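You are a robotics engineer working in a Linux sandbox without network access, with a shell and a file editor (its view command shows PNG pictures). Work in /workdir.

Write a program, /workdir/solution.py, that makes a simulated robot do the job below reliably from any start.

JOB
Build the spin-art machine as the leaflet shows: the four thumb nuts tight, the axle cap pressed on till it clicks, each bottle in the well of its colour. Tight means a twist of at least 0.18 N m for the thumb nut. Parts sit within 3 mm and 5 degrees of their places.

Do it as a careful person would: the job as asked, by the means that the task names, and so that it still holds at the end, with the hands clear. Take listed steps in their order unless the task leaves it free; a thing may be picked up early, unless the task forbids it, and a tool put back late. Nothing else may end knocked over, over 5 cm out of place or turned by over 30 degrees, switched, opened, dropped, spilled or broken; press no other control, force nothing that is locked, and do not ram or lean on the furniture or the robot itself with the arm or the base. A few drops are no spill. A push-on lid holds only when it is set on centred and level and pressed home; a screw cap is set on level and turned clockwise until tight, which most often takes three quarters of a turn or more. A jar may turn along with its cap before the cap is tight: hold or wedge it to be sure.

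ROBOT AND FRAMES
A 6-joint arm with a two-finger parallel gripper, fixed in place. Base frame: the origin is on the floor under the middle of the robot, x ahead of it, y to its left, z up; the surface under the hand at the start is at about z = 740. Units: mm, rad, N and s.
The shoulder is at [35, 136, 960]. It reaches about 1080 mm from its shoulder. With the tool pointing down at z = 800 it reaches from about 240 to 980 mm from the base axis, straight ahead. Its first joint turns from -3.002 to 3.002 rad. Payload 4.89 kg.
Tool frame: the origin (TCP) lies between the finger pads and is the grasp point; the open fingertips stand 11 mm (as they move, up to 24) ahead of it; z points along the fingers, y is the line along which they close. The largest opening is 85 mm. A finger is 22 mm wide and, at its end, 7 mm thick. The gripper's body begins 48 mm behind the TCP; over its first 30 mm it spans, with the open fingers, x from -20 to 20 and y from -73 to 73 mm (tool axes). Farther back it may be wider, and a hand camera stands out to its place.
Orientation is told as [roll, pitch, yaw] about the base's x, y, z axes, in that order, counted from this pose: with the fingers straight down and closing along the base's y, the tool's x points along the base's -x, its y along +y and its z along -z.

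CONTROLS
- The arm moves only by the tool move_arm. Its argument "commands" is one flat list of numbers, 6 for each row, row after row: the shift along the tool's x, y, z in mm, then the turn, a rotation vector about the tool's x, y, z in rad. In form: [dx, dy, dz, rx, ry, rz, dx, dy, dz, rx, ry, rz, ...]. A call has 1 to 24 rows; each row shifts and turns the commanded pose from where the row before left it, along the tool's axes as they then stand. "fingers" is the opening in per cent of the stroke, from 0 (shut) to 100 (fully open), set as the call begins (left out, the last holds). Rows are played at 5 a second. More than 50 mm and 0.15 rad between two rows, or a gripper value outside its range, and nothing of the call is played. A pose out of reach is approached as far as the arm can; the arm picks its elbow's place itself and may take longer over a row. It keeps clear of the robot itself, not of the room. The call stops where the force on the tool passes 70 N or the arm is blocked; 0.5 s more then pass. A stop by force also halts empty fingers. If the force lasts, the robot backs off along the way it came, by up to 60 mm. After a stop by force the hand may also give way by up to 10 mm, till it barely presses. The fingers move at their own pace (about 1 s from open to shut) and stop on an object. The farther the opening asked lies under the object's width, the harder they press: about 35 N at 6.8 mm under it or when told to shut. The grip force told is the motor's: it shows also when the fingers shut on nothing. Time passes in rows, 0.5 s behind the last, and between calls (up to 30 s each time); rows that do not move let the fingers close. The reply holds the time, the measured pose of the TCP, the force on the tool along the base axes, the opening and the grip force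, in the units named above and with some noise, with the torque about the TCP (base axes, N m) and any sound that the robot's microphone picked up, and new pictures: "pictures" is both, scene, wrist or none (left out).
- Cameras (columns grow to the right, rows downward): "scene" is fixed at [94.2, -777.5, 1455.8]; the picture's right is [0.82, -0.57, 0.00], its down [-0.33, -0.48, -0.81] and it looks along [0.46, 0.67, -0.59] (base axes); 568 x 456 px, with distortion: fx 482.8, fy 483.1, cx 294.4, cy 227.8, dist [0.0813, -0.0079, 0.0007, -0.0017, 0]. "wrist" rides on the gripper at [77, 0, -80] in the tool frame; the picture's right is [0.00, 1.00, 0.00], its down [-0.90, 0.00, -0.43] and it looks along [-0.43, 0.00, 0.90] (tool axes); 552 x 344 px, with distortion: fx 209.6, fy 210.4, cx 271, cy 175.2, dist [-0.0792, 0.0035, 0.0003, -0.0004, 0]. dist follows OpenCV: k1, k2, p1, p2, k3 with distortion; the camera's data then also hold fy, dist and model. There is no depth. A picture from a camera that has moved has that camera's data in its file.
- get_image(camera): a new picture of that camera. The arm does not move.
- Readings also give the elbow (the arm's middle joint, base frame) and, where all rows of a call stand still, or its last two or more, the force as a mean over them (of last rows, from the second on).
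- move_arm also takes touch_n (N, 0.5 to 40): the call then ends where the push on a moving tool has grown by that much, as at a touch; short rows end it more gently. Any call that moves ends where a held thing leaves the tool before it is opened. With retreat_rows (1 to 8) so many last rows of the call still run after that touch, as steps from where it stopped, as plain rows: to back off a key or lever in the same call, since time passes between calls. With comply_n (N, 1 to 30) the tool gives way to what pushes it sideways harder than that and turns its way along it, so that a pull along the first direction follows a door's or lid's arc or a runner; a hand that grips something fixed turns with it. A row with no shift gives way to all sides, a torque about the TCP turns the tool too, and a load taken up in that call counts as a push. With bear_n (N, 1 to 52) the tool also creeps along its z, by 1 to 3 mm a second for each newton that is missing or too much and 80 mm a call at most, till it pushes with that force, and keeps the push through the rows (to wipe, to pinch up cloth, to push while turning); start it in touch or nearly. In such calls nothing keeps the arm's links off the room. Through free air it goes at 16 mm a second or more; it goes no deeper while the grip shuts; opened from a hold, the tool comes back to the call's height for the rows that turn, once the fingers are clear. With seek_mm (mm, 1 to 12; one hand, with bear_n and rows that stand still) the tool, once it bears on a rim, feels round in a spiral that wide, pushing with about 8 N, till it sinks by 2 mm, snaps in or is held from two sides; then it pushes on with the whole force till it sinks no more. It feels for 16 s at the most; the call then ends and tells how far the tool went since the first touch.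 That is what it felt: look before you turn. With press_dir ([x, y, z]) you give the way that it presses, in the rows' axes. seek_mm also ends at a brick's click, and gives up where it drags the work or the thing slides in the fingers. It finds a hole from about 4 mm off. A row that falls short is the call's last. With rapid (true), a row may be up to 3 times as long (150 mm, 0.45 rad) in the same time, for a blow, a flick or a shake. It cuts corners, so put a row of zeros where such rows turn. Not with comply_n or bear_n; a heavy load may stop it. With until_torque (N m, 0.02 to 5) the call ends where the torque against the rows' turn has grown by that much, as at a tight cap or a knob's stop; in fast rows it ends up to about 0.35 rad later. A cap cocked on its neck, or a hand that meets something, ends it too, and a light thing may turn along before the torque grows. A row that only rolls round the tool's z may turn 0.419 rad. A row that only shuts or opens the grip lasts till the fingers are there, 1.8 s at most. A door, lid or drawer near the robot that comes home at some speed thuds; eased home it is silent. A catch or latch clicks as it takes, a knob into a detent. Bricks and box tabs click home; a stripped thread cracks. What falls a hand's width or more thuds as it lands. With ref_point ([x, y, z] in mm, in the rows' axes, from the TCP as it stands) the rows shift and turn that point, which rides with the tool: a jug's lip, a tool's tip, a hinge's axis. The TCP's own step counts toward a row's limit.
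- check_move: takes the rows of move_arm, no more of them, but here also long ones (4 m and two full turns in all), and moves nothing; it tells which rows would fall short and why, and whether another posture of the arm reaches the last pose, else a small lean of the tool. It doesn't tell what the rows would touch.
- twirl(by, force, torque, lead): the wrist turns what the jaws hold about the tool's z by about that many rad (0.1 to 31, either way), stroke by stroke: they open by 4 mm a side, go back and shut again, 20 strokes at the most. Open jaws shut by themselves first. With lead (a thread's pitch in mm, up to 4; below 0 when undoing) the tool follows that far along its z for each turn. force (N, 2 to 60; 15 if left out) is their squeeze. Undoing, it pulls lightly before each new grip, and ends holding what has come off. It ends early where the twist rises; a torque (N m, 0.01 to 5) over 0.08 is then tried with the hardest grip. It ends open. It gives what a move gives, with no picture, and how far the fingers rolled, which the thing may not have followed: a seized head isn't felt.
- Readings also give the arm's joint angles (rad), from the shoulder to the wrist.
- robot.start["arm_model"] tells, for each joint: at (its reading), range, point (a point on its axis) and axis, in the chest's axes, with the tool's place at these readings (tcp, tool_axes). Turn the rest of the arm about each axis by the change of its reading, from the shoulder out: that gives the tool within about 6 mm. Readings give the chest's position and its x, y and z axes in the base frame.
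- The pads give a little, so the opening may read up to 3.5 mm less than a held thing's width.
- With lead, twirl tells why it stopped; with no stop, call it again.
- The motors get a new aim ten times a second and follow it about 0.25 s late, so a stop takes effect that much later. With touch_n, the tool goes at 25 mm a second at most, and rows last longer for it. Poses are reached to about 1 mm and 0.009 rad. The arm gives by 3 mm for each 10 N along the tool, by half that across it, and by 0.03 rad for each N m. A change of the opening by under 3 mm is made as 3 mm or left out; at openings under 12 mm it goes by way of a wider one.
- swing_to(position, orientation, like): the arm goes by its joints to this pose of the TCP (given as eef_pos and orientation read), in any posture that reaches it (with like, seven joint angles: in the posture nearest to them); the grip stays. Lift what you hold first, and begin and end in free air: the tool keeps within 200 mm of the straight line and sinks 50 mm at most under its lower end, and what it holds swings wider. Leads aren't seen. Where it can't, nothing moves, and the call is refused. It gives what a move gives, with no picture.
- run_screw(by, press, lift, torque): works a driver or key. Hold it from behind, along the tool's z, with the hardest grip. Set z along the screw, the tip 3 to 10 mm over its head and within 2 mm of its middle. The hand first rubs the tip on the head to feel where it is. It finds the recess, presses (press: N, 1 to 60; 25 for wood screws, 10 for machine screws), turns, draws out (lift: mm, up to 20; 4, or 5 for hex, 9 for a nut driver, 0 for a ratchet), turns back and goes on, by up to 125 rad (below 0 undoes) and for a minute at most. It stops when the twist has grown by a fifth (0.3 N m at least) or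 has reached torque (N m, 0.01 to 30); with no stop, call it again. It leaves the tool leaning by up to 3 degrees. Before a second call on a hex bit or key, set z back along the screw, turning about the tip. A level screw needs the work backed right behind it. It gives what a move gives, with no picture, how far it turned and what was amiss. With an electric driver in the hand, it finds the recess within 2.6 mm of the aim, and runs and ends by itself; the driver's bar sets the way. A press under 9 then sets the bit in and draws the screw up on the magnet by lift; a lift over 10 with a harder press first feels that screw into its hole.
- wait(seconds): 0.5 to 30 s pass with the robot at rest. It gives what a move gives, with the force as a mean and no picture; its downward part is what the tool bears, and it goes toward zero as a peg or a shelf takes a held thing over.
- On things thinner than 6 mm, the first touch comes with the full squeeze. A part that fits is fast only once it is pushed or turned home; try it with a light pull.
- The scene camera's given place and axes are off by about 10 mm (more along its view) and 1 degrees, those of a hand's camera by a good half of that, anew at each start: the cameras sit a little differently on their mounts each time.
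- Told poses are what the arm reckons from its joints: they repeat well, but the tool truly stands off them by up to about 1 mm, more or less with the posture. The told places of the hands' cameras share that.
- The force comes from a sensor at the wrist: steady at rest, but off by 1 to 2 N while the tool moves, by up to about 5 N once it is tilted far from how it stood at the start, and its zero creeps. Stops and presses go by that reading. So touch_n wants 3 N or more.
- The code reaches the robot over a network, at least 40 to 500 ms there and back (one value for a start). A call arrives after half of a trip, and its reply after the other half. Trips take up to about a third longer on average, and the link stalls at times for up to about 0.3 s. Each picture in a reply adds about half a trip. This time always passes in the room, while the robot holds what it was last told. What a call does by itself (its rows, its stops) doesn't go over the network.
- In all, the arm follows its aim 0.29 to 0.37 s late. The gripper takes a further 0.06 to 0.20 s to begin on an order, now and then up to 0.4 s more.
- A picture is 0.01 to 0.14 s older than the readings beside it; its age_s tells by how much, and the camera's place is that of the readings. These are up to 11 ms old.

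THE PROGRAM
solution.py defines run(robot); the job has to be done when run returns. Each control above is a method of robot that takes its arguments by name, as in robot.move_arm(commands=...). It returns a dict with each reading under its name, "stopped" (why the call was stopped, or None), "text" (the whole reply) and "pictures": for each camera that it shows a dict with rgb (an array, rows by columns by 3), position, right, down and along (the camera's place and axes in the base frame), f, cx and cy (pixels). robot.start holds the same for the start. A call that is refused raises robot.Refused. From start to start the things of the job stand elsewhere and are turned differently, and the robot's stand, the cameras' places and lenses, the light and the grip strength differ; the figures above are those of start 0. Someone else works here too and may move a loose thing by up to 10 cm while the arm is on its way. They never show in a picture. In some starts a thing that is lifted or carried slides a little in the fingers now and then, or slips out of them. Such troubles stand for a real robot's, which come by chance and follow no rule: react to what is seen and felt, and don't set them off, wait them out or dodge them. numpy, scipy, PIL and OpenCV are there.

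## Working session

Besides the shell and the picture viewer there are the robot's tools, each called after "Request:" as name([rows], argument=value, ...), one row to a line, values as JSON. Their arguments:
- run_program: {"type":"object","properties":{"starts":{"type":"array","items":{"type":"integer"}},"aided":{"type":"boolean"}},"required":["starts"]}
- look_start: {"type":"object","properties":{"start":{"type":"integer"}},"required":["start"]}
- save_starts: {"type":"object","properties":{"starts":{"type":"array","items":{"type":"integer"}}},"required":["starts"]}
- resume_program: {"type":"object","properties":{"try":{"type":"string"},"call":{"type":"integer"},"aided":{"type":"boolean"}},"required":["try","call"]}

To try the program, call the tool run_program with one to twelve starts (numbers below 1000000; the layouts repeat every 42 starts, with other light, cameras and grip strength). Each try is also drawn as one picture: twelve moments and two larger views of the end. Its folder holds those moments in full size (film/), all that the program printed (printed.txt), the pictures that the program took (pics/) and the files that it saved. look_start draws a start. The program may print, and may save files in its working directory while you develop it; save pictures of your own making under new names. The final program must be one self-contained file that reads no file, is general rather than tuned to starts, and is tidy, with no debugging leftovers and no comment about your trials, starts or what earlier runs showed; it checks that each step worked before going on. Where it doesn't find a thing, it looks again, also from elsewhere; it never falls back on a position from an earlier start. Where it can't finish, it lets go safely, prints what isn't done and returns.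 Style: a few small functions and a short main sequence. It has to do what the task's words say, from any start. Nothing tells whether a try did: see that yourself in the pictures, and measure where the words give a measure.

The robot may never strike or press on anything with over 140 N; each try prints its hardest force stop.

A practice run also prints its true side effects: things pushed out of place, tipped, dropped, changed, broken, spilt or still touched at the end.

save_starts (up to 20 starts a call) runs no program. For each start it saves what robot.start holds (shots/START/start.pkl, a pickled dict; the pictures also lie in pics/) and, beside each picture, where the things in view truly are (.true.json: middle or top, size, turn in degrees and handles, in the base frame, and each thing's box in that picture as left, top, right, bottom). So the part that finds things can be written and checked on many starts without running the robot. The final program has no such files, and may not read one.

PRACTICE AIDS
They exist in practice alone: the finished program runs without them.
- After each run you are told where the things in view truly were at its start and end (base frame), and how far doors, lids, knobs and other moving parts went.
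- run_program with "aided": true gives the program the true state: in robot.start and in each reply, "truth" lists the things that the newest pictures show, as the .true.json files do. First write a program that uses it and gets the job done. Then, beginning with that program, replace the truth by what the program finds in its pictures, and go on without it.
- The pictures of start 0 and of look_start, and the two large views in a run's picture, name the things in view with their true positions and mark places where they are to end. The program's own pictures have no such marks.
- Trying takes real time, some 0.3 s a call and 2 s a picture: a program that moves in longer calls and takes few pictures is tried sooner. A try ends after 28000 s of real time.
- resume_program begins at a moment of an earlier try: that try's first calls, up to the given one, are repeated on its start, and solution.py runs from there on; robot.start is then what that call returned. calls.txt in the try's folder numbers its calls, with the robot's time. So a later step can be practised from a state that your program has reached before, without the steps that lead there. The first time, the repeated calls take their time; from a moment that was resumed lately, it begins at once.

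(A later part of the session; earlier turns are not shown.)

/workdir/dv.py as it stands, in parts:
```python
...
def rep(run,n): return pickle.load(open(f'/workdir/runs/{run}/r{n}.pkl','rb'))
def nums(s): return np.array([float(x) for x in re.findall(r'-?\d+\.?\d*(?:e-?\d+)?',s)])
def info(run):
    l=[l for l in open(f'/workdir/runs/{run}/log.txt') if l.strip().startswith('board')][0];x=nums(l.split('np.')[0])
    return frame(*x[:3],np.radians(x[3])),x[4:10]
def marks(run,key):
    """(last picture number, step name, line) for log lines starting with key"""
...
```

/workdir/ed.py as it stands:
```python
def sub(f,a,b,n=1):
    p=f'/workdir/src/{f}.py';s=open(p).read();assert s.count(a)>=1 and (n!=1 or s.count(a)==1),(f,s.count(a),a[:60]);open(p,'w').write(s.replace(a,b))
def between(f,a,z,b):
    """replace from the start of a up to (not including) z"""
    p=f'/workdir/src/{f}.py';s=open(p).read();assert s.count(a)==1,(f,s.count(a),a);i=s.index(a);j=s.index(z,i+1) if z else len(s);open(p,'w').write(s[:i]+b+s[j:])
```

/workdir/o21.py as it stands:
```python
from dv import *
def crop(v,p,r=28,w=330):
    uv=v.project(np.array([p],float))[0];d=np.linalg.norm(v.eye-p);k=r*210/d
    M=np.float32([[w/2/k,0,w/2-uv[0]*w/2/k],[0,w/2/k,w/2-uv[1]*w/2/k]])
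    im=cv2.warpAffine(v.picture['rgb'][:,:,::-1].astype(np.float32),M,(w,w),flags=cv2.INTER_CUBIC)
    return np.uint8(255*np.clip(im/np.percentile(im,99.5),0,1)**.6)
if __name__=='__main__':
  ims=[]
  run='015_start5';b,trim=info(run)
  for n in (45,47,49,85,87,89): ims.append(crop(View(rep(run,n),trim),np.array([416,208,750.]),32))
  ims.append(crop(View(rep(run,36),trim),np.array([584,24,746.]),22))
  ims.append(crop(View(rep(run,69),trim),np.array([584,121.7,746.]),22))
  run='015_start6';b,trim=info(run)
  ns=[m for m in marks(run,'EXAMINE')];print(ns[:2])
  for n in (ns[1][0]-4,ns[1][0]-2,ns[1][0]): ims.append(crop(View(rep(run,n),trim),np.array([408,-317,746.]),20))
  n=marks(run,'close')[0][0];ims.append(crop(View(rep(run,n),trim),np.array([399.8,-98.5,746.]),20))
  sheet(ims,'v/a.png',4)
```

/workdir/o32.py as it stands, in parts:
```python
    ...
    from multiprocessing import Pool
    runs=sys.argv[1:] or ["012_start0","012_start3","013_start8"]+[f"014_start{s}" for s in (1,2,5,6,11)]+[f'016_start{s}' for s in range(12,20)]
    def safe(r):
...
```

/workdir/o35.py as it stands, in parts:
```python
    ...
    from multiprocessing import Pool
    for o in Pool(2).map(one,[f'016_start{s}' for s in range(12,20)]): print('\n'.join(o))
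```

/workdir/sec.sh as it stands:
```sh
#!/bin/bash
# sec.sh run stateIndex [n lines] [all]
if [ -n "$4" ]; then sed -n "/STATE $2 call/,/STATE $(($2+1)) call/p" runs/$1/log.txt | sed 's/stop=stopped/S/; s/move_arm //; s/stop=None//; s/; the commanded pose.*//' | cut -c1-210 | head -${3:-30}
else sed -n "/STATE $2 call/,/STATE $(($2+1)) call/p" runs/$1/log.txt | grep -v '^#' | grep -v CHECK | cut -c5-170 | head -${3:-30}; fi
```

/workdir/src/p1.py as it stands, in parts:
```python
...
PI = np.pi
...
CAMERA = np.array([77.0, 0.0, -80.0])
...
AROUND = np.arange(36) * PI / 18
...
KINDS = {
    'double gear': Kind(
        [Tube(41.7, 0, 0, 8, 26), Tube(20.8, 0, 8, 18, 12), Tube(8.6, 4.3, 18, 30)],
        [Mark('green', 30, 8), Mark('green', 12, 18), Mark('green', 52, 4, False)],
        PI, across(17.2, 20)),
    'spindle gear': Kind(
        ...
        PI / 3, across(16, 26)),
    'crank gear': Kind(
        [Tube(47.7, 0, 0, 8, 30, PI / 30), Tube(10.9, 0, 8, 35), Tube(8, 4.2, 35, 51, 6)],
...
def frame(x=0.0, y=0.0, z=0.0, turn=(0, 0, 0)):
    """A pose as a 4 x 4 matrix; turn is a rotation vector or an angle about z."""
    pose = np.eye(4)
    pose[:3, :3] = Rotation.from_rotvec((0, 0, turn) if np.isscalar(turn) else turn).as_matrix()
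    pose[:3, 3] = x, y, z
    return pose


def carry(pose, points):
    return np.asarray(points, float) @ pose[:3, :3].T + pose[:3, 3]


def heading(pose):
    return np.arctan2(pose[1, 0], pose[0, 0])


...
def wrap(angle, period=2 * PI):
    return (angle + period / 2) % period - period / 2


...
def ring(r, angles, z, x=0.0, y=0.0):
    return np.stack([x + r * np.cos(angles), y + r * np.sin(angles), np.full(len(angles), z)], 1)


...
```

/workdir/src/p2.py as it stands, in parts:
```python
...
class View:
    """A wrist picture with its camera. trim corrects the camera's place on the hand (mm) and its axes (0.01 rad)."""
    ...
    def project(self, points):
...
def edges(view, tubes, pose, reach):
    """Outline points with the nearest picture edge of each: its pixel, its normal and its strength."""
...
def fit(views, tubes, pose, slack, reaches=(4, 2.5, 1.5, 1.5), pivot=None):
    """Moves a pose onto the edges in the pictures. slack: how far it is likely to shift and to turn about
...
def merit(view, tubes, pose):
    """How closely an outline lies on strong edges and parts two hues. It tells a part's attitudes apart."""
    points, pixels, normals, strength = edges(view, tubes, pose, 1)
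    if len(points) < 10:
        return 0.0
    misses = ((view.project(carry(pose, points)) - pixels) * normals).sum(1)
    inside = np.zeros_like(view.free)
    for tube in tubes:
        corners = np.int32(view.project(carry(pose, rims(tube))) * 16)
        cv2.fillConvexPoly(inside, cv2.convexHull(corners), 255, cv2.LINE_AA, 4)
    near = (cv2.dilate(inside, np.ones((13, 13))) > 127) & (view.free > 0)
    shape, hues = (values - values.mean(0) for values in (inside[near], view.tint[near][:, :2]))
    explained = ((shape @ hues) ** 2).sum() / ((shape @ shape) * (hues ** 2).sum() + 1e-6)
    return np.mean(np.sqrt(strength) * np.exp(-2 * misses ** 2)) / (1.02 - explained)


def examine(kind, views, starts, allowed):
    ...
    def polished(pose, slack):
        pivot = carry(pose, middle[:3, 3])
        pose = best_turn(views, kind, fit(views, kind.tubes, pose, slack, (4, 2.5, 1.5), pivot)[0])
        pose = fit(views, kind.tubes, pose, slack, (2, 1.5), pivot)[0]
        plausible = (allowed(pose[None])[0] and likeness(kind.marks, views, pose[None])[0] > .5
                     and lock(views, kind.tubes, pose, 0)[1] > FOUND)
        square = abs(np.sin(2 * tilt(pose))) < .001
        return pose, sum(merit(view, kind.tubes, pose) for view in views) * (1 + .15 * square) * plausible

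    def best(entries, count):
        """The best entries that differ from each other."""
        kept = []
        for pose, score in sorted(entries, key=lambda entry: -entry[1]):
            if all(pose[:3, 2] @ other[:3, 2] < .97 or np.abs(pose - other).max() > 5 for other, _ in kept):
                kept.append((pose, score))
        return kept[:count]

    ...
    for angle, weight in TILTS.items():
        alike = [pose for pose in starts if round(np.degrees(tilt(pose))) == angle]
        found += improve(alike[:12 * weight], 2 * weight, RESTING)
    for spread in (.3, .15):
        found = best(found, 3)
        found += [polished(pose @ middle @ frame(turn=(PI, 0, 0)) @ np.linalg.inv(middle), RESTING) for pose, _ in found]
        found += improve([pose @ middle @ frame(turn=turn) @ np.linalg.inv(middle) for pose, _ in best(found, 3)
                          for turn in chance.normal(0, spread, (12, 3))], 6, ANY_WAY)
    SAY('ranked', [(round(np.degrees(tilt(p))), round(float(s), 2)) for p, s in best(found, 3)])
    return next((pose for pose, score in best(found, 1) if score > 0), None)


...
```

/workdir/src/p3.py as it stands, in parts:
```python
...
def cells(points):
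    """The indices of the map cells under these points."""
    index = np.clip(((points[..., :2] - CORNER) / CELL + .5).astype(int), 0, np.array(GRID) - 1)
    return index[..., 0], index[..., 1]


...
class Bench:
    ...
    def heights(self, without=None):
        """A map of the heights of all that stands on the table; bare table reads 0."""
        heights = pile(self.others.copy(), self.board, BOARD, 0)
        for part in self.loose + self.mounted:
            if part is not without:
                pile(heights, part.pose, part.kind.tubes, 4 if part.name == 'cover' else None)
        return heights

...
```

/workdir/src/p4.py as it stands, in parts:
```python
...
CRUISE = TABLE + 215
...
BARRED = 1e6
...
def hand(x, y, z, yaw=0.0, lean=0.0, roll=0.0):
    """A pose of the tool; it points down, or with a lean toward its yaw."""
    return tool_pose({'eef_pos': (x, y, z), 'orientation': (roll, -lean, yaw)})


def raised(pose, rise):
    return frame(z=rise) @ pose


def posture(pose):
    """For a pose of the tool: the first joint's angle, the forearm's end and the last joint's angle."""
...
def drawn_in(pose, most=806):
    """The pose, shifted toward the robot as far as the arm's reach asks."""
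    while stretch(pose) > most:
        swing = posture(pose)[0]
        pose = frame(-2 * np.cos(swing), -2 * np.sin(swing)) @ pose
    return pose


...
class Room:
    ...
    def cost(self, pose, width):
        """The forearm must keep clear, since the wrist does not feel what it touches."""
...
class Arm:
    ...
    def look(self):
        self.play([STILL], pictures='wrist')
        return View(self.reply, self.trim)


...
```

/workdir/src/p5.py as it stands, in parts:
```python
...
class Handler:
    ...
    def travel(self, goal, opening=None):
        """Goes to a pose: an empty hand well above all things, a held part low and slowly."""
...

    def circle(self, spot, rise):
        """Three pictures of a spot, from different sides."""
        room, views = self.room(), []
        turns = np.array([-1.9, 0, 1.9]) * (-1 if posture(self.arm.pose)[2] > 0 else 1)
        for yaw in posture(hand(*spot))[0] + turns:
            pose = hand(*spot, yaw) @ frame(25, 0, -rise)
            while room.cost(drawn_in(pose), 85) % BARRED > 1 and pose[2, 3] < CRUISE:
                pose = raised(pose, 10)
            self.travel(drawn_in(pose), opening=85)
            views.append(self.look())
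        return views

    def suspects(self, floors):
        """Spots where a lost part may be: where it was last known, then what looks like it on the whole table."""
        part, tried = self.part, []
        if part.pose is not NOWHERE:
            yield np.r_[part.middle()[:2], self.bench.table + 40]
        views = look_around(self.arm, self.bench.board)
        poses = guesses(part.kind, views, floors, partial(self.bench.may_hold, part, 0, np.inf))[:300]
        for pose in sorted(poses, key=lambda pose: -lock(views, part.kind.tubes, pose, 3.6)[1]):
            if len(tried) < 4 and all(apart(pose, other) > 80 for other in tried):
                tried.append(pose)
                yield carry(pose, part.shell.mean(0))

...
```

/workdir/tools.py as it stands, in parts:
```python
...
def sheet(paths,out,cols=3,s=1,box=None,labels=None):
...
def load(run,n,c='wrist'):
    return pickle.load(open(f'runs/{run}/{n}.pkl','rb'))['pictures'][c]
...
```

View /workdir/v/a.png

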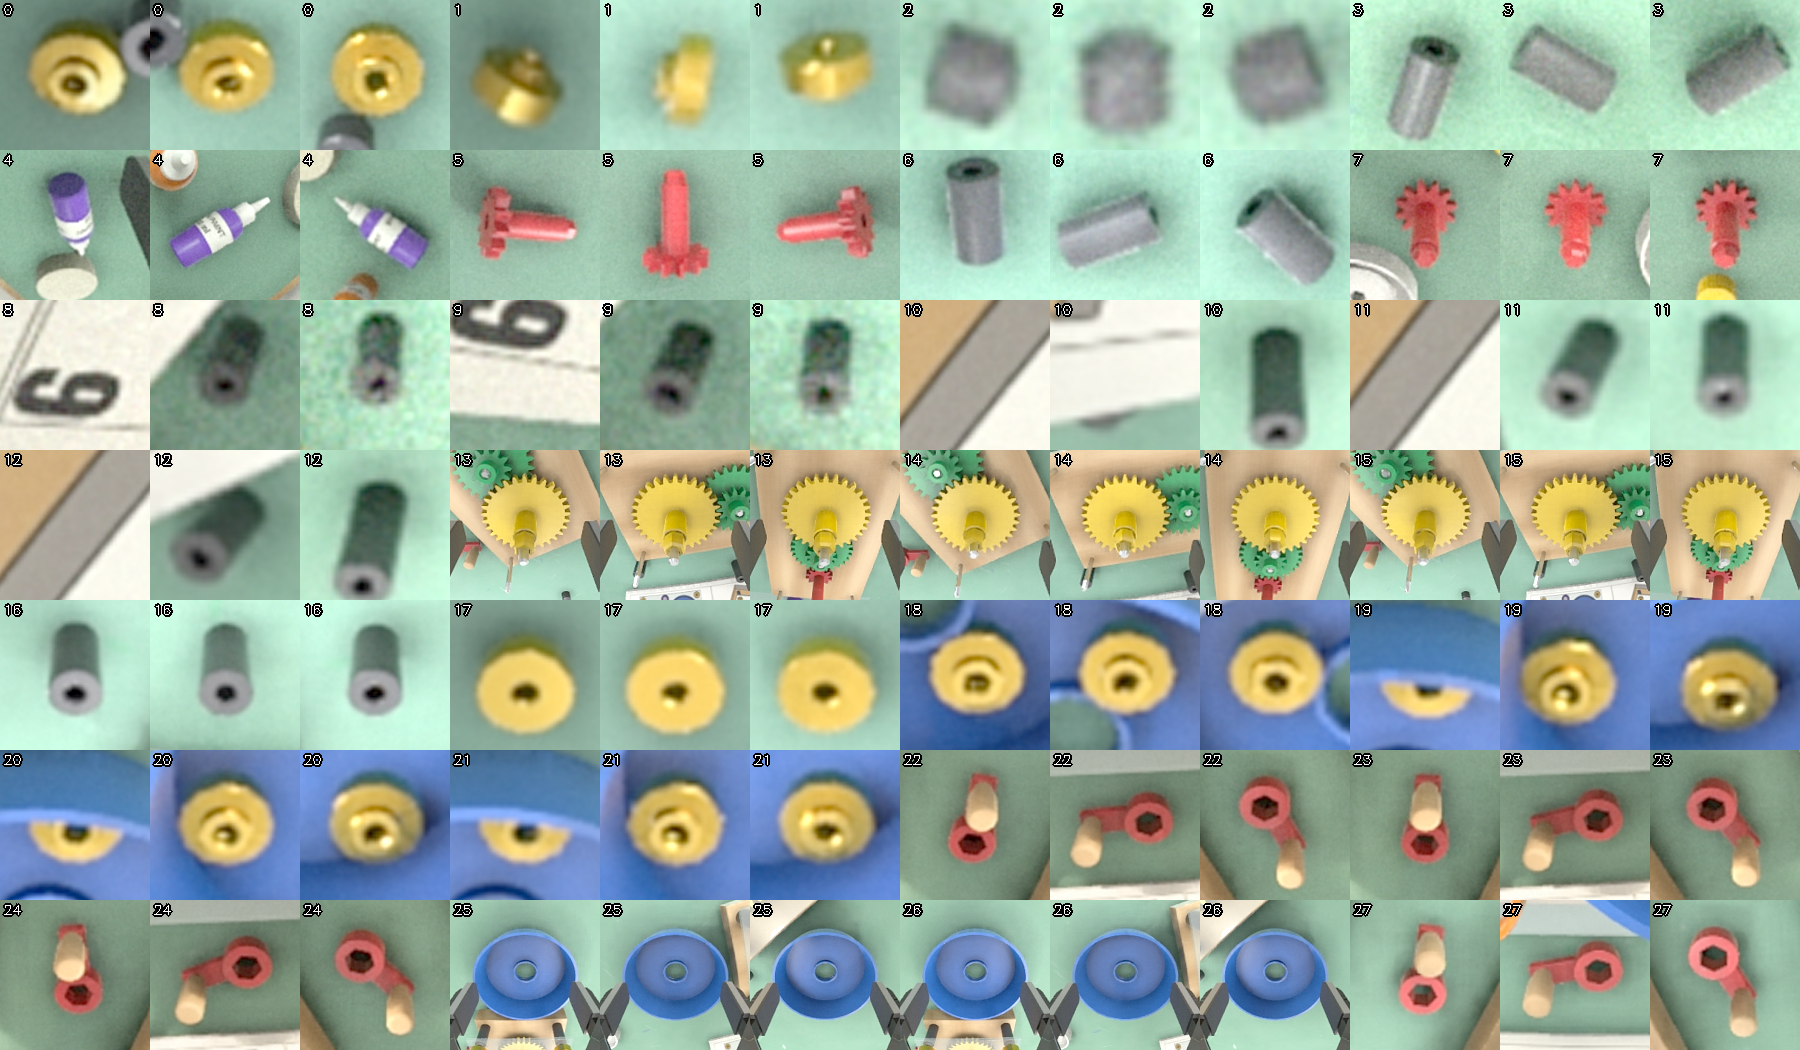

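```bash
cd /workdir; python - <<'P'
from ed import *
sub('p2','    return np.mean(np.sqrt(strength) * np.exp(-2 * misses ** 2)) / (1.02 - explained)','    return max(np.sum(np.sqrt(strength) * np.exp(-2 * misses ** 2) - .2), 0) / (1.02 - explained)')
sub('p2','(1 + .15 * square)','(1 + .25 * square)')
sub('p2','round(float(s), 2)) for p, s in best(found, 3)','round(float(s))) for p, s in best(found, 3)')
between('p5','    def circle(','    def suspects(','''    def circle(self, spot, rise):
        """Three pictures of a spot, from different sides that have a free view of it."""
        room, options, views = self.room(), [], []
        turns = np.linspace(-2.1, 2.1, 15) * (-1 if posture(self.arm.pose)[2] > 0 else 1)
        for yaw in posture(hand(*spot))[0] + turns:
            pose = hand(*spot, yaw) @ frame(25, 0, -rise)
            while room.cost(drawn_in(pose), 85) % BARRED > 1 and pose[2, 3] < CRUISE + 60:
                pose = raised(pose, 10)
            line = np.linspace(spot, carry(drawn_in(pose), CAMERA), 100)[8:]
            options.append(((room.heights[cells(line)] > line[:, 2]).sum(), drawn_in(pose)))
        least = sorted(hidden for hidden, _ in options)[4]
        poses = [pose for hidden, pose in options if hidden <= least]
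        for pose in (poses[0], poses[len(poses) // 2], poses[-1]):
            self.travel(pose, opening=85)
            views.append(self.look())
        return views

''')
P
./sec.sh 016_start19 12 30 | cut -c1-150; ./sec.sh 016_start13 1 12 | cut -c1-150;  ./sec.sh 016_start18 13 14; ./sec.sh 016_start18 14 24
```

```text
STATE 12 call 316
===== splash guard
plan splash guard [ 763.37 -109.84] cost 0.0
sight [(array([ 763.01, -108.71]), 1.77)]
fit [ 763.08 -108.72  739.92] -1.0 0.92
TROUBLE something is in the way of the fingers [ 763.6 -109.1  801.1] 
track [-0.02  0.29] 0.05 0.54 [706.95 144.9 ]
ranked [(0, 4.1), (180, 3.74), (16, 1.67)]
EXAMINE [ 763.08 -108.72  779.92] 120 [698.95 -78.8  739.49] tilt 0.0 foot 739.5 0.87
ranked [(0, 3.67), (180, 3.08), (177, 1.55)]
EXAMINE [698.95 -78.8  758.07] 75 [699.02 -78.94 740.67] tilt 0.0 foot 740.7 0.89
plan splash guard [699.02 -78.94] cost 0.0
close [ 0.02  0.   -0.13] tool [ 0.22  0.06 26.65] turn -0.01 0.87
TROUBLE stopped in row 4: the held thing left the tool; the commanded pose is  [700.  -40.9 844.5] 
track [ 0.38 -0.17] 0.05 0.54 [707.33 144.73]
ranked [(0, 4.59), (180, 4.09), (21, 1.11)]
EXAMINE [699.85 -40.8  779.92] 120 [696.68 -78.53 739.55] tilt 0.0 foot 739.6 0.9
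ranked [(0, 3.83), (180, 3.22), (0, 0.72)]
EXAMINE [696.68 -78.53 758.13] 75 [696.69 -78.62 740.6 ] tilt 0.0 foot 740.6 0.88
plan splash guard [696.69 -78.62] cost 0.0
close [ 0.04  0.05 -0.01] tool [ 0.33 -0.4  27.41] turn -0.07 0.87
in hand [ 0.45  0.25 27.28] change [ 0.12  0.65 -0.13] [-0.04  0.24  0.  ] 0.88
seat cost 44.9 err [ 0.34 -0.11  0.    0.01  0.    0.  ]
RESULT splash guard gap 0.7 [ 0.54 -0.02]
track [-0.04  0.38] -0.16 0.62 [707.29 145.11]
after [0. 0.] 0.84
STATE 13 call 376
STATE 1 call 47
===== spindle gear
plan spindle gear [ 728.96 -274.54] cost 0.0
sight [(array([ 731.02, -274.54]), 1.34)]
fit [ 729.91 -274.25  739.62] 39.0 0.41
close [-0.27  0.11  0.47] tool [ 1.2  -0.3  50.31] turn 49.98 0.03
TROUBLE the spindle gear is not between the fingers [ 730.9 -274.2  790.4] 
track [ 0.15 -0.08] 0.05 180 [657.57 190.14]
ranked [(0, 5.46), (0, 0.0), (0, 0.0)]
EXAMINE [ 729.64 -274.14  779.62] 120 [ 804.83 -313.95  740.17] tilt 0.0 foot 740.2 0.37
ranked [(0, 5.23), (0, 0.0), (0, 0.0)]
EXAMINE [ 804.83 -313.95  764.31] 75 [ 804.94 -314.07  740.36] tilt 0.0 foot 740.4 0.42
STATE 13 call 344
===== turntable
plan lean turntable [1012.03 -215.63] cost 2.6 [  3.5   10.     5.93 -15.22 -41.82] 14.999999999999998 [-20.  15.  -0.]
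sight [(array([1012.77, -214.65]), 1.66), (array([1157.68, -324.84]), 1.09), (array([1159.49, -217.41]), 1.06), (array([982.81, -44.11]), 0.96)]
fit [1012.84 -214.67  740.02] 12.1 0.68
close [-0.4   0.36  1.11] tool [ 5.04 45.12 34.33] turn 5.05 0.77
aside [ 886.   -192.02  740.06] pitch 15 [-16.35  15.01  -0.  ] tilt 0
plan turntable [ 886.   -192.02] cost 0.0
sight [(array([ 888.42, -192.84]), 1.52), (array([979.49, -44.48]), 1.05)]
fit [ 888.51 -192.94  740.02] 21.1 0.59
close [-0.32 -0.1   0.94] tool [-0.21 44.19 34.78] turn 55.66 0.84
in hand [-0.38 44.16 34.89] change [-0.16 -0.03  0.12] [0.13 0.11 0.24] 0.76
seat cost 332.3 err [ 0.21 -0.2  -0.21  0.   -0.01  0.  ]
RESULT turntable gap 5.0 [-0.21  0.06]
STATE 14 call 375
===== canvas
plan lean canvas [839.3  560.65] cost 2.6 [56.    5.5   0.52  0.    0.  ] 14.999999999999998 [30. 15.  0.]
sight [(array([839.75, 561.15]), 1.91), (array([807.91, 737.21]), 0.93), (array([852.43, 749.39]), 0.91), (array([893.23, 738.82]), 0.85)]
fit [839.77 561.15 740.02] 2.0 0.93
close [-0.22  0.05  0.55] tool [ 4.42 -0.6  27.53] turn -0.0 0.81
aside [758.   480.   740.02] pitch 15 [29.92 15.01 -0.  ] tilt 0
plan canvas [758. 480.] cost 0.0
sight [(array([756.91, 480.94]), 1.92)]
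fit [756.91 480.95 740.02] -0.0 0.94
close [-0.02  0.21  0.09] tool [-0.12 -0.23 25.  ] turn -0.0 0.89
in hand [-0.26  0.41 25.35] change [-0.15  0.64  0.35] [-0.23  0.07 -0.01] 0.76
seat cost 409.2 err [-0.4   0.36 -0.37  0.    0.01 -0.01]
RESULT canvas gap 5.0 [-0.06  0.65]
in hand [-0.42  0.31 25.62] change [-0.16 -0.1   0.27] [ 0.26 -0.19  0.02] 0.84
SEEK gap 5.2 [-1.71 -2.23] it sank and bears agai
in hand [-0.42  0.4  24.18] change [-0.    0.08 -1.44] [ 0.04 -0.55  0.01] 0.68
SEEK gap 5.4 [-2.63  2.29] 
in hand [-0.16  0.22 24.06] change [ 0.27 -0.18 -0.13] [ 0.08 -0.62 -0.04] 0.64
SEEK gap 6.4 [-3.88 -2.11] it sank and bears agai
in hand [ 0.04  1.05 23.22] change [ 0.19  0.83 -0.83] [ 0.13 -0.22  0.02] 0.55
TROUBLE the canvas does not go on [748.7 197.6 856.5] 
aside [598.   255.99 740.07] pitch -2 [12.89 -1.79 -0.  ] tilt 0
track [-0.19  0.17] 0.07 0.53 [750.64 140.5 ]
```

```bash
cd /workdir; ./sec.sh 016_start18 13 60 all | sed -n '/in hand/,$p' | cut -c1-200 | head -24; for s in 13 14 15 19; do echo == $s; ./sec.sh 016_start$s 13 40 | grep "RESULT\|SEEK\|TWIST\|after\|TROUB"; done; for s in 1 2 3 5 6 11; do echo == $s; ./sec.sh 014_start$s 13 40 | grep "RESULT\|SEEK\|TWIST\|TROUB"; done
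```

```text
    in hand [-0.38 44.16 34.89] change [-0.16 -0.03  0.12] [0.13 0.11 0.24] 0.76
#365 n=1 {} -> t=834.9 p=[748.1, 156.6, 891.1] o=[-0.003, 0.0, -0.119] F=[-1.0, 1.3, -1.5] T=[-0.22, -0.14, 0.0] w=3.9 g=31.5  
#366 n=1 {} -> t=835.8 p=[747.5, 157.3, 886.1] o=[0.003, -0.005, -0.129] F=[-1.4, 1.2, -0.6] T=[-0.21, -0.18, 0.01] w=3.9 g=31.5  
#367 n=1 {} -> t=836.6 p=[748.0, 156.7, 881.7] o=[0.0, 0.009, -0.119] F=[-1.5, 1.0, -1.1] T=[-0.17, -0.21, 0.01] w=3.9 g=31.7  
    seat cost 332.3 err [ 0.21 -0.2  -0.21  0.   -0.01  0.  ]
#368 n=13 {'touch_n': 3.5} -> t=839.8 p=[748.0, 156.9, 857.9] o=[0.0, 0.007, -0.119] F=[-1.8, 1.8, -0.9] T=[-0.25, -0.25, -0.01] w=3.9 g=31.1 S in row 13: the force on the tool changed by as much as w
    RESULT turntable gap 5.0 [-0.21  0.06]
#369 n=1 {'pictures': 'wrist'} -> t=840.7 p=[748.0, 157.0, 857.8] o=[0.002, 0.007, -0.119] F=[-1.65, 1.97, -0.72] T=[-0.24, -0.23, 0.0] w=3.9 g=31.2  
    in hand [-0.25 44.14 33.27] change [ 0.12 -0.02 -1.62] [-0.25  0.27 -0.  ] 0.81
#370 n=2 {'bear_n': 4.38, 'seek_mm': 3} -> t=858.2 p=[752.9, 151.9, 852.9] o=[0.019, 0.014, -0.07] F=[-1.63, 1.17, 2.81] T=[0.06, -0.1, 0.18] w=4.8 g=32.6  the tool went since the first touch: [4.9, -
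    SEEK gap 2.5 [ 2.25 -4.11] 
#371 n=2 {'fingers': 15.65} -> t=860.5 p=[752.4, 153.8, 853.6] o=[0.029, 0.017, -0.066] F=[-1.7, 4.89, 1.24] T=[-0.18, -0.17, 0.03] w=12.9 g=0.1  
#372 n=4 {} -> t=862.0 p=[753.8, 150.7, 881.4] o=[0.011, 0.009, -0.075] F=[-0.9, 1.6, -0.8] T=[-0.23, -0.12, 0.0] w=12.9 g=0.1  
#373 n=1 {'pictures': 'wrist'} -> t=862.9 p=[753.9, 151.0, 882.1] o=[0.011, 0.009, -0.075] F=[-0.82, 1.39, -0.56] T=[-0.21, -0.12, -0.01] w=12.9 g=0.1  
#374 n=2 {'fingers': 100.0} -> t=864.9 p=[781.9, 140.9, 934.6] o=[-0.003, 0.0, -0.002] F=[-1.4, 1.6, -1.0] T=[-0.24, -0.19, 0.0] w=85.2 g=0.1  
#375 n=1 {'pictures': 'wrist'} -> t=865.7 p=[781.9, 140.9, 934.6] o=[-0.003, 0.0, -0.002] F=[-1.39, 1.58, -0.73] T=[-0.24, -0.19, 0.0] w=85.2 g=0.2  
    track [-1.   -0.36] -0.69 0.54 [750.83 140.33]
    after [2.4 1.2] 0.46
    STATE 14 call 375
== 13
RESULT turntable gap 4.9 [ 0.11 -0.28]
SEEK gap 0.5 [-1.76 -0.  ] 
after [1.2 0. ] 0.83
== 14
RESULT turntable gap 6.4 [ 0.05 -0.43]
SEEK gap 1.5 [-1.19 -0.71] it sank and bears agai
after [-1.2  0. ] 0.83
== 15
RESULT turntable gap 1.2 [ 0.18 -0.77]
after [-1.2 -1.2] 0.74
== 19
RESULT turntable gap 4.8 [-0.    0.27]
SEEK gap 5.1 [ 1.84 -0.46] 
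SEEK gap 8.9 [-2.45  0.13] 
SEEK gap 7.8 [ 1.88 -0.33] 
TWIST 29.999999999999996
RESULT turntable gap 9.2 [2.02 0.28]
SEEK gap 2.0 [-0.65 -0.32] it sank and bears agai
after [ 0.  -1.2] 0.83
== 1
RESULT turntable gap 2.6 [0.51 0.38]
SEEK gap 1.4 [0.7  1.02] it sank and bears agai
== 2
RESULT turntable gap 4.4 [-0.36  0.81]
SEEK gap 3.1 [-1.07  1.38] it sank and bears agai
SEEK gap 6.1 [-0.66 -0.57] it sank and bears agai
SEEK gap 8.0 [-0.58 -3.27] it sank and bears agai
TWIST 29.999999999999996
RESULT turntable gap 5.1 [-0.1  -3.78]
SEEK gap 2.2 [ 3.72 -6.98] 
== 3
TROUBLE stopped in row 13: the held thing left the tool; the commanded pose is now the measured one [738.6  19.7 852.6] 
RESULT turntable gap 2.8 [ 0.52 -0.55]
SEEK gap -3.6 [ 0.12 -2.92] it sank and bears agai
== 5
RESULT turntable gap 5.1 [-0.59 -0.09]
SEEK gap -1.5 [-1.86 -0.27] it sank and bears agai
== 6
RESULT turntable gap -0.8 [-0.77 -0.21]
== 11
RESULT turntable gap 3.2 [-0.04 -0.75]
SEEK gap -5.9 [-1.36 -1.14] it sank and bears agai
```

```bash
cd /workdir; cat > o38.py <<'P'
from dv import *
from o21 import crop
ims=[];L=[]
for run in [f'016_start{s}' for s in (13,14,15,18,19)]+[f'014_start{s}' for s in (1,2,3,5,6,11)]:
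    b0,trim=info(run);s=pickle.load(open(f'runs/{run}/state7.pkl','rb'));M=dict(s['mounted']);hb=heading(s['board'])
    n=[m[0] for m in marks(run,'track') if m[1]=='spacer'][-1];v=View(rep(run,n),trim);o=run
    for nm in ('spindle gear','crank gear','double gear'):
        k=KINDS[nm];p=M[nm];pitch=2*PI/k.tubes[0].teeth
        q=max((p@frame(turn=t) for t in np.arange(-6,6)*pitch/12),key=lambda t:np.sqrt(edges(v,k.tubes[:1],t,.5)[3]).sum())
        q,sh=fit([v],k.tubes,q,(.5,.5,0,0,0,.1),(1.5,1.5))
        o+=f' {nm[:3]} {np.degrees(wrap(heading(p)-hb,PI/3)):.0f} d={np.degrees(wrap(heading(q)-heading(p))):.1f} ({sh:.2f})'
    print(o)
    # turntable hex in hand, spindle top after the guard
    ns=[m[0] for m in marks(run,'track') if m[1]=='splash guard'];s=pickle.load(open(f'runs/{run}/state13.pkl','rb'));p=dict(s['mounted'])['spindle gear']
    v=View(rep(run,ns[-1]-2),trim);c=carry(p,(0,0,55));ims.append(crop(v,c,12,230));L.append(run)
    im=ims[-1];uv=v.project(np.array([c]))[0];k=12*210/np.linalg.norm(v.eye-c)
    for u in v.project(carry(p,ring(5.55,AROUND[3::6],55))): cv2.circle(im,tuple(np.int32((u-uv)*115/k+115)),2,(0,255,255),-1)
    n=[m[0] for m in marks(run,'in hand') if m[1]=='turntable'][0];v=View(rep(run,n),trim);x=nums([m[2] for m in marks(run,'in hand') if m[1]=='turntable'][0])
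    c=carry(v.tool,x[:3]-(0,0,8.5));ims.append(crop(v,c,12,230));L.append('tt');im=ims[-1];uv=v.project(np.array([c]))[0];k=12*210/np.linalg.norm(v.eye-c)
    for u in v.project(c+carry(p,ring(6.1,AROUND[3::6],0))-p[:3,3]): cv2.circle(im,tuple(np.int32((u-uv)*115/k+115)),2,(0,255,255),-1)
sheet(ims,'v/a.png',8,labels=L)
P
python o38.py
```

```text
016_start13 spi -0 d=0.6 (0.52) cra 0 d=-0.5 (0.70) dou 0 d=-0.2 (0.63)
016_start14 spi 0 d=-0.2 (0.47) cra 0 d=-0.7 (0.68) dou 0 d=0.9 (0.58)
016_start15 spi -0 d=0.4 (0.50) cra -0 d=0.2 (0.69) dou 0 d=0.2 (0.63)
016_start18 spi 0 d=0.8 (0.54) cra 0 d=0.4 (0.69) dou 0 d=0.4 (0.60)
016_start19 spi 0 d=-0.3 (0.51) cra -0 d=-0.1 (0.69) dou 0 d=-0.1 (0.65)
014_start1 spi 0 d=0.4 (0.46) cra -0 d=0.8 (0.66) dou 0 d=0.0 (0.60)Traceback (most recent call last):
  File "/workdir/o38.py", line 15, in <module>
    v=View(rep(run,ns[-1]-2),trim);c=carry(p,(0,0,55));ims.append(crop(v,c,12,230));L.append(run)
           ~~~^^^^^^^^^^^^^^
  File "/workdir/dv.py", line 6, in rep
    def rep(run,n): return pickle.load(open(f'/workdir/runs/{run}/r{n}.pkl','rb'))
                                       ~~~~^^^^^^^^^^^^^^^^^^^^^^^^^^^^^^^^^^^^^^
FileNotFoundError: [Errno 2] No such file or directory: '/workdir/runs/014_start1/r346.pkl'
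```

View /workdir/v/a.png

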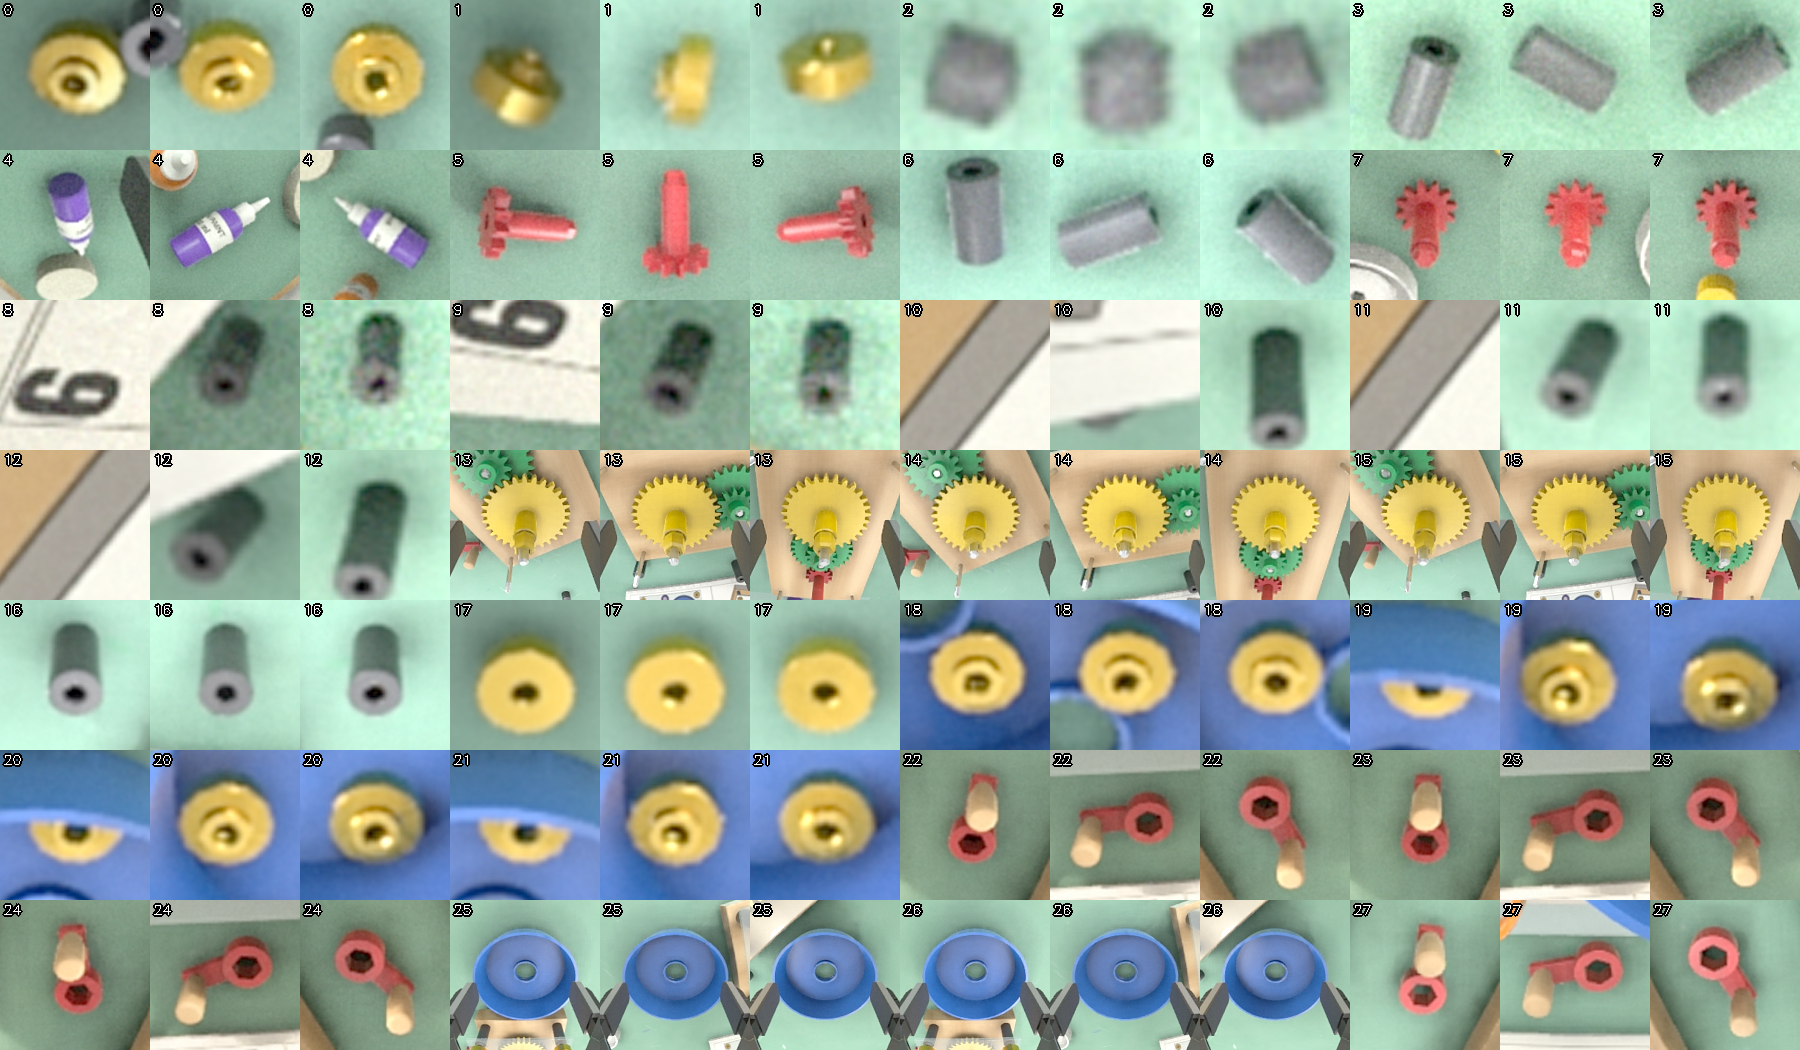

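```bash
cd /workdir; sed -i "s/+\[f'014_start{s}' for s in (1,2,3,5,6,11)\]//; s/sheet(ims,'v\/a.png',8/sheet(ims,'v\/a.png',6/" o38.py; python o38.py >/dev/null && echo ok
```

```text
ok
```

View /workdir/v/a.png

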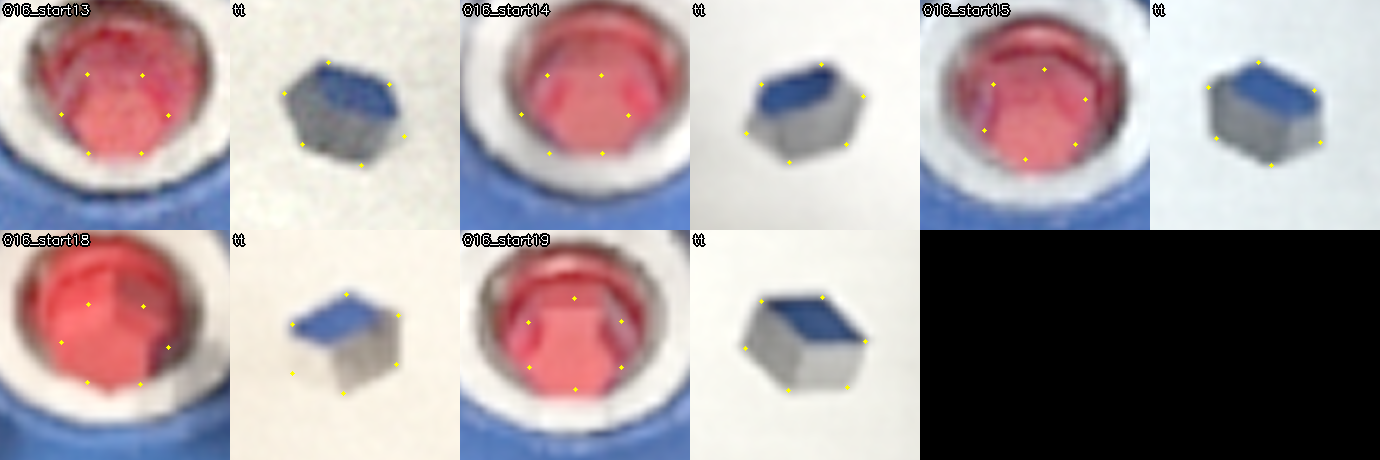

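```bash
cd /workdir; cat > o39.py <<'P'
from dv import *
from o21 import crop
ims=[];L=[]
for run in [f'016_start{s}' for s in range(12,20)]:
    b0,trim=info(run);s=pickle.load(open(f'runs/{run}/state2.pkl','rb'));p=dict(s['mounted'])['spindle gear']
    g=lambda k:[m for m in marks(run,k) if m[1]=='spindle gear']
    m=g('in hand')[-1];v=View(rep(run,m[0]),trim);x=nums(m[2]);held=np.linalg.inv(v.tool)@frame(*carry(v.tool,x[:3]),heading(p))
    vc=View(rep(run,g('close')[-1][0]),trim);va=View(rep(run,g('after')[-1][0]-2),trim)
    for v,q in ((vc,vc.tool@held),(v,v.tool@held),(va,p)):
        c=carry(q,(0,0,53));ims.append(crop(v,c,14,300));L.append(run[-7:]+f' {np.degrees(wrap(heading(q)-heading(v.tool),PI/3)):.0f}')
        uv=v.project(np.array([c]))[0];k=14*210/np.linalg.norm(v.eye-c)
        for u in v.project(carry(q,np.vstack([ring(5.55,AROUND[3::6],z) for z in (55,)]))): cv2.circle(ims[-1],tuple(np.int32((u-uv)*150/k+150)),2,(0,255,255),-1)
sheet(ims,'v/a.png',6,labels=L)
P
python o39.py
```

```text
(no output)
```

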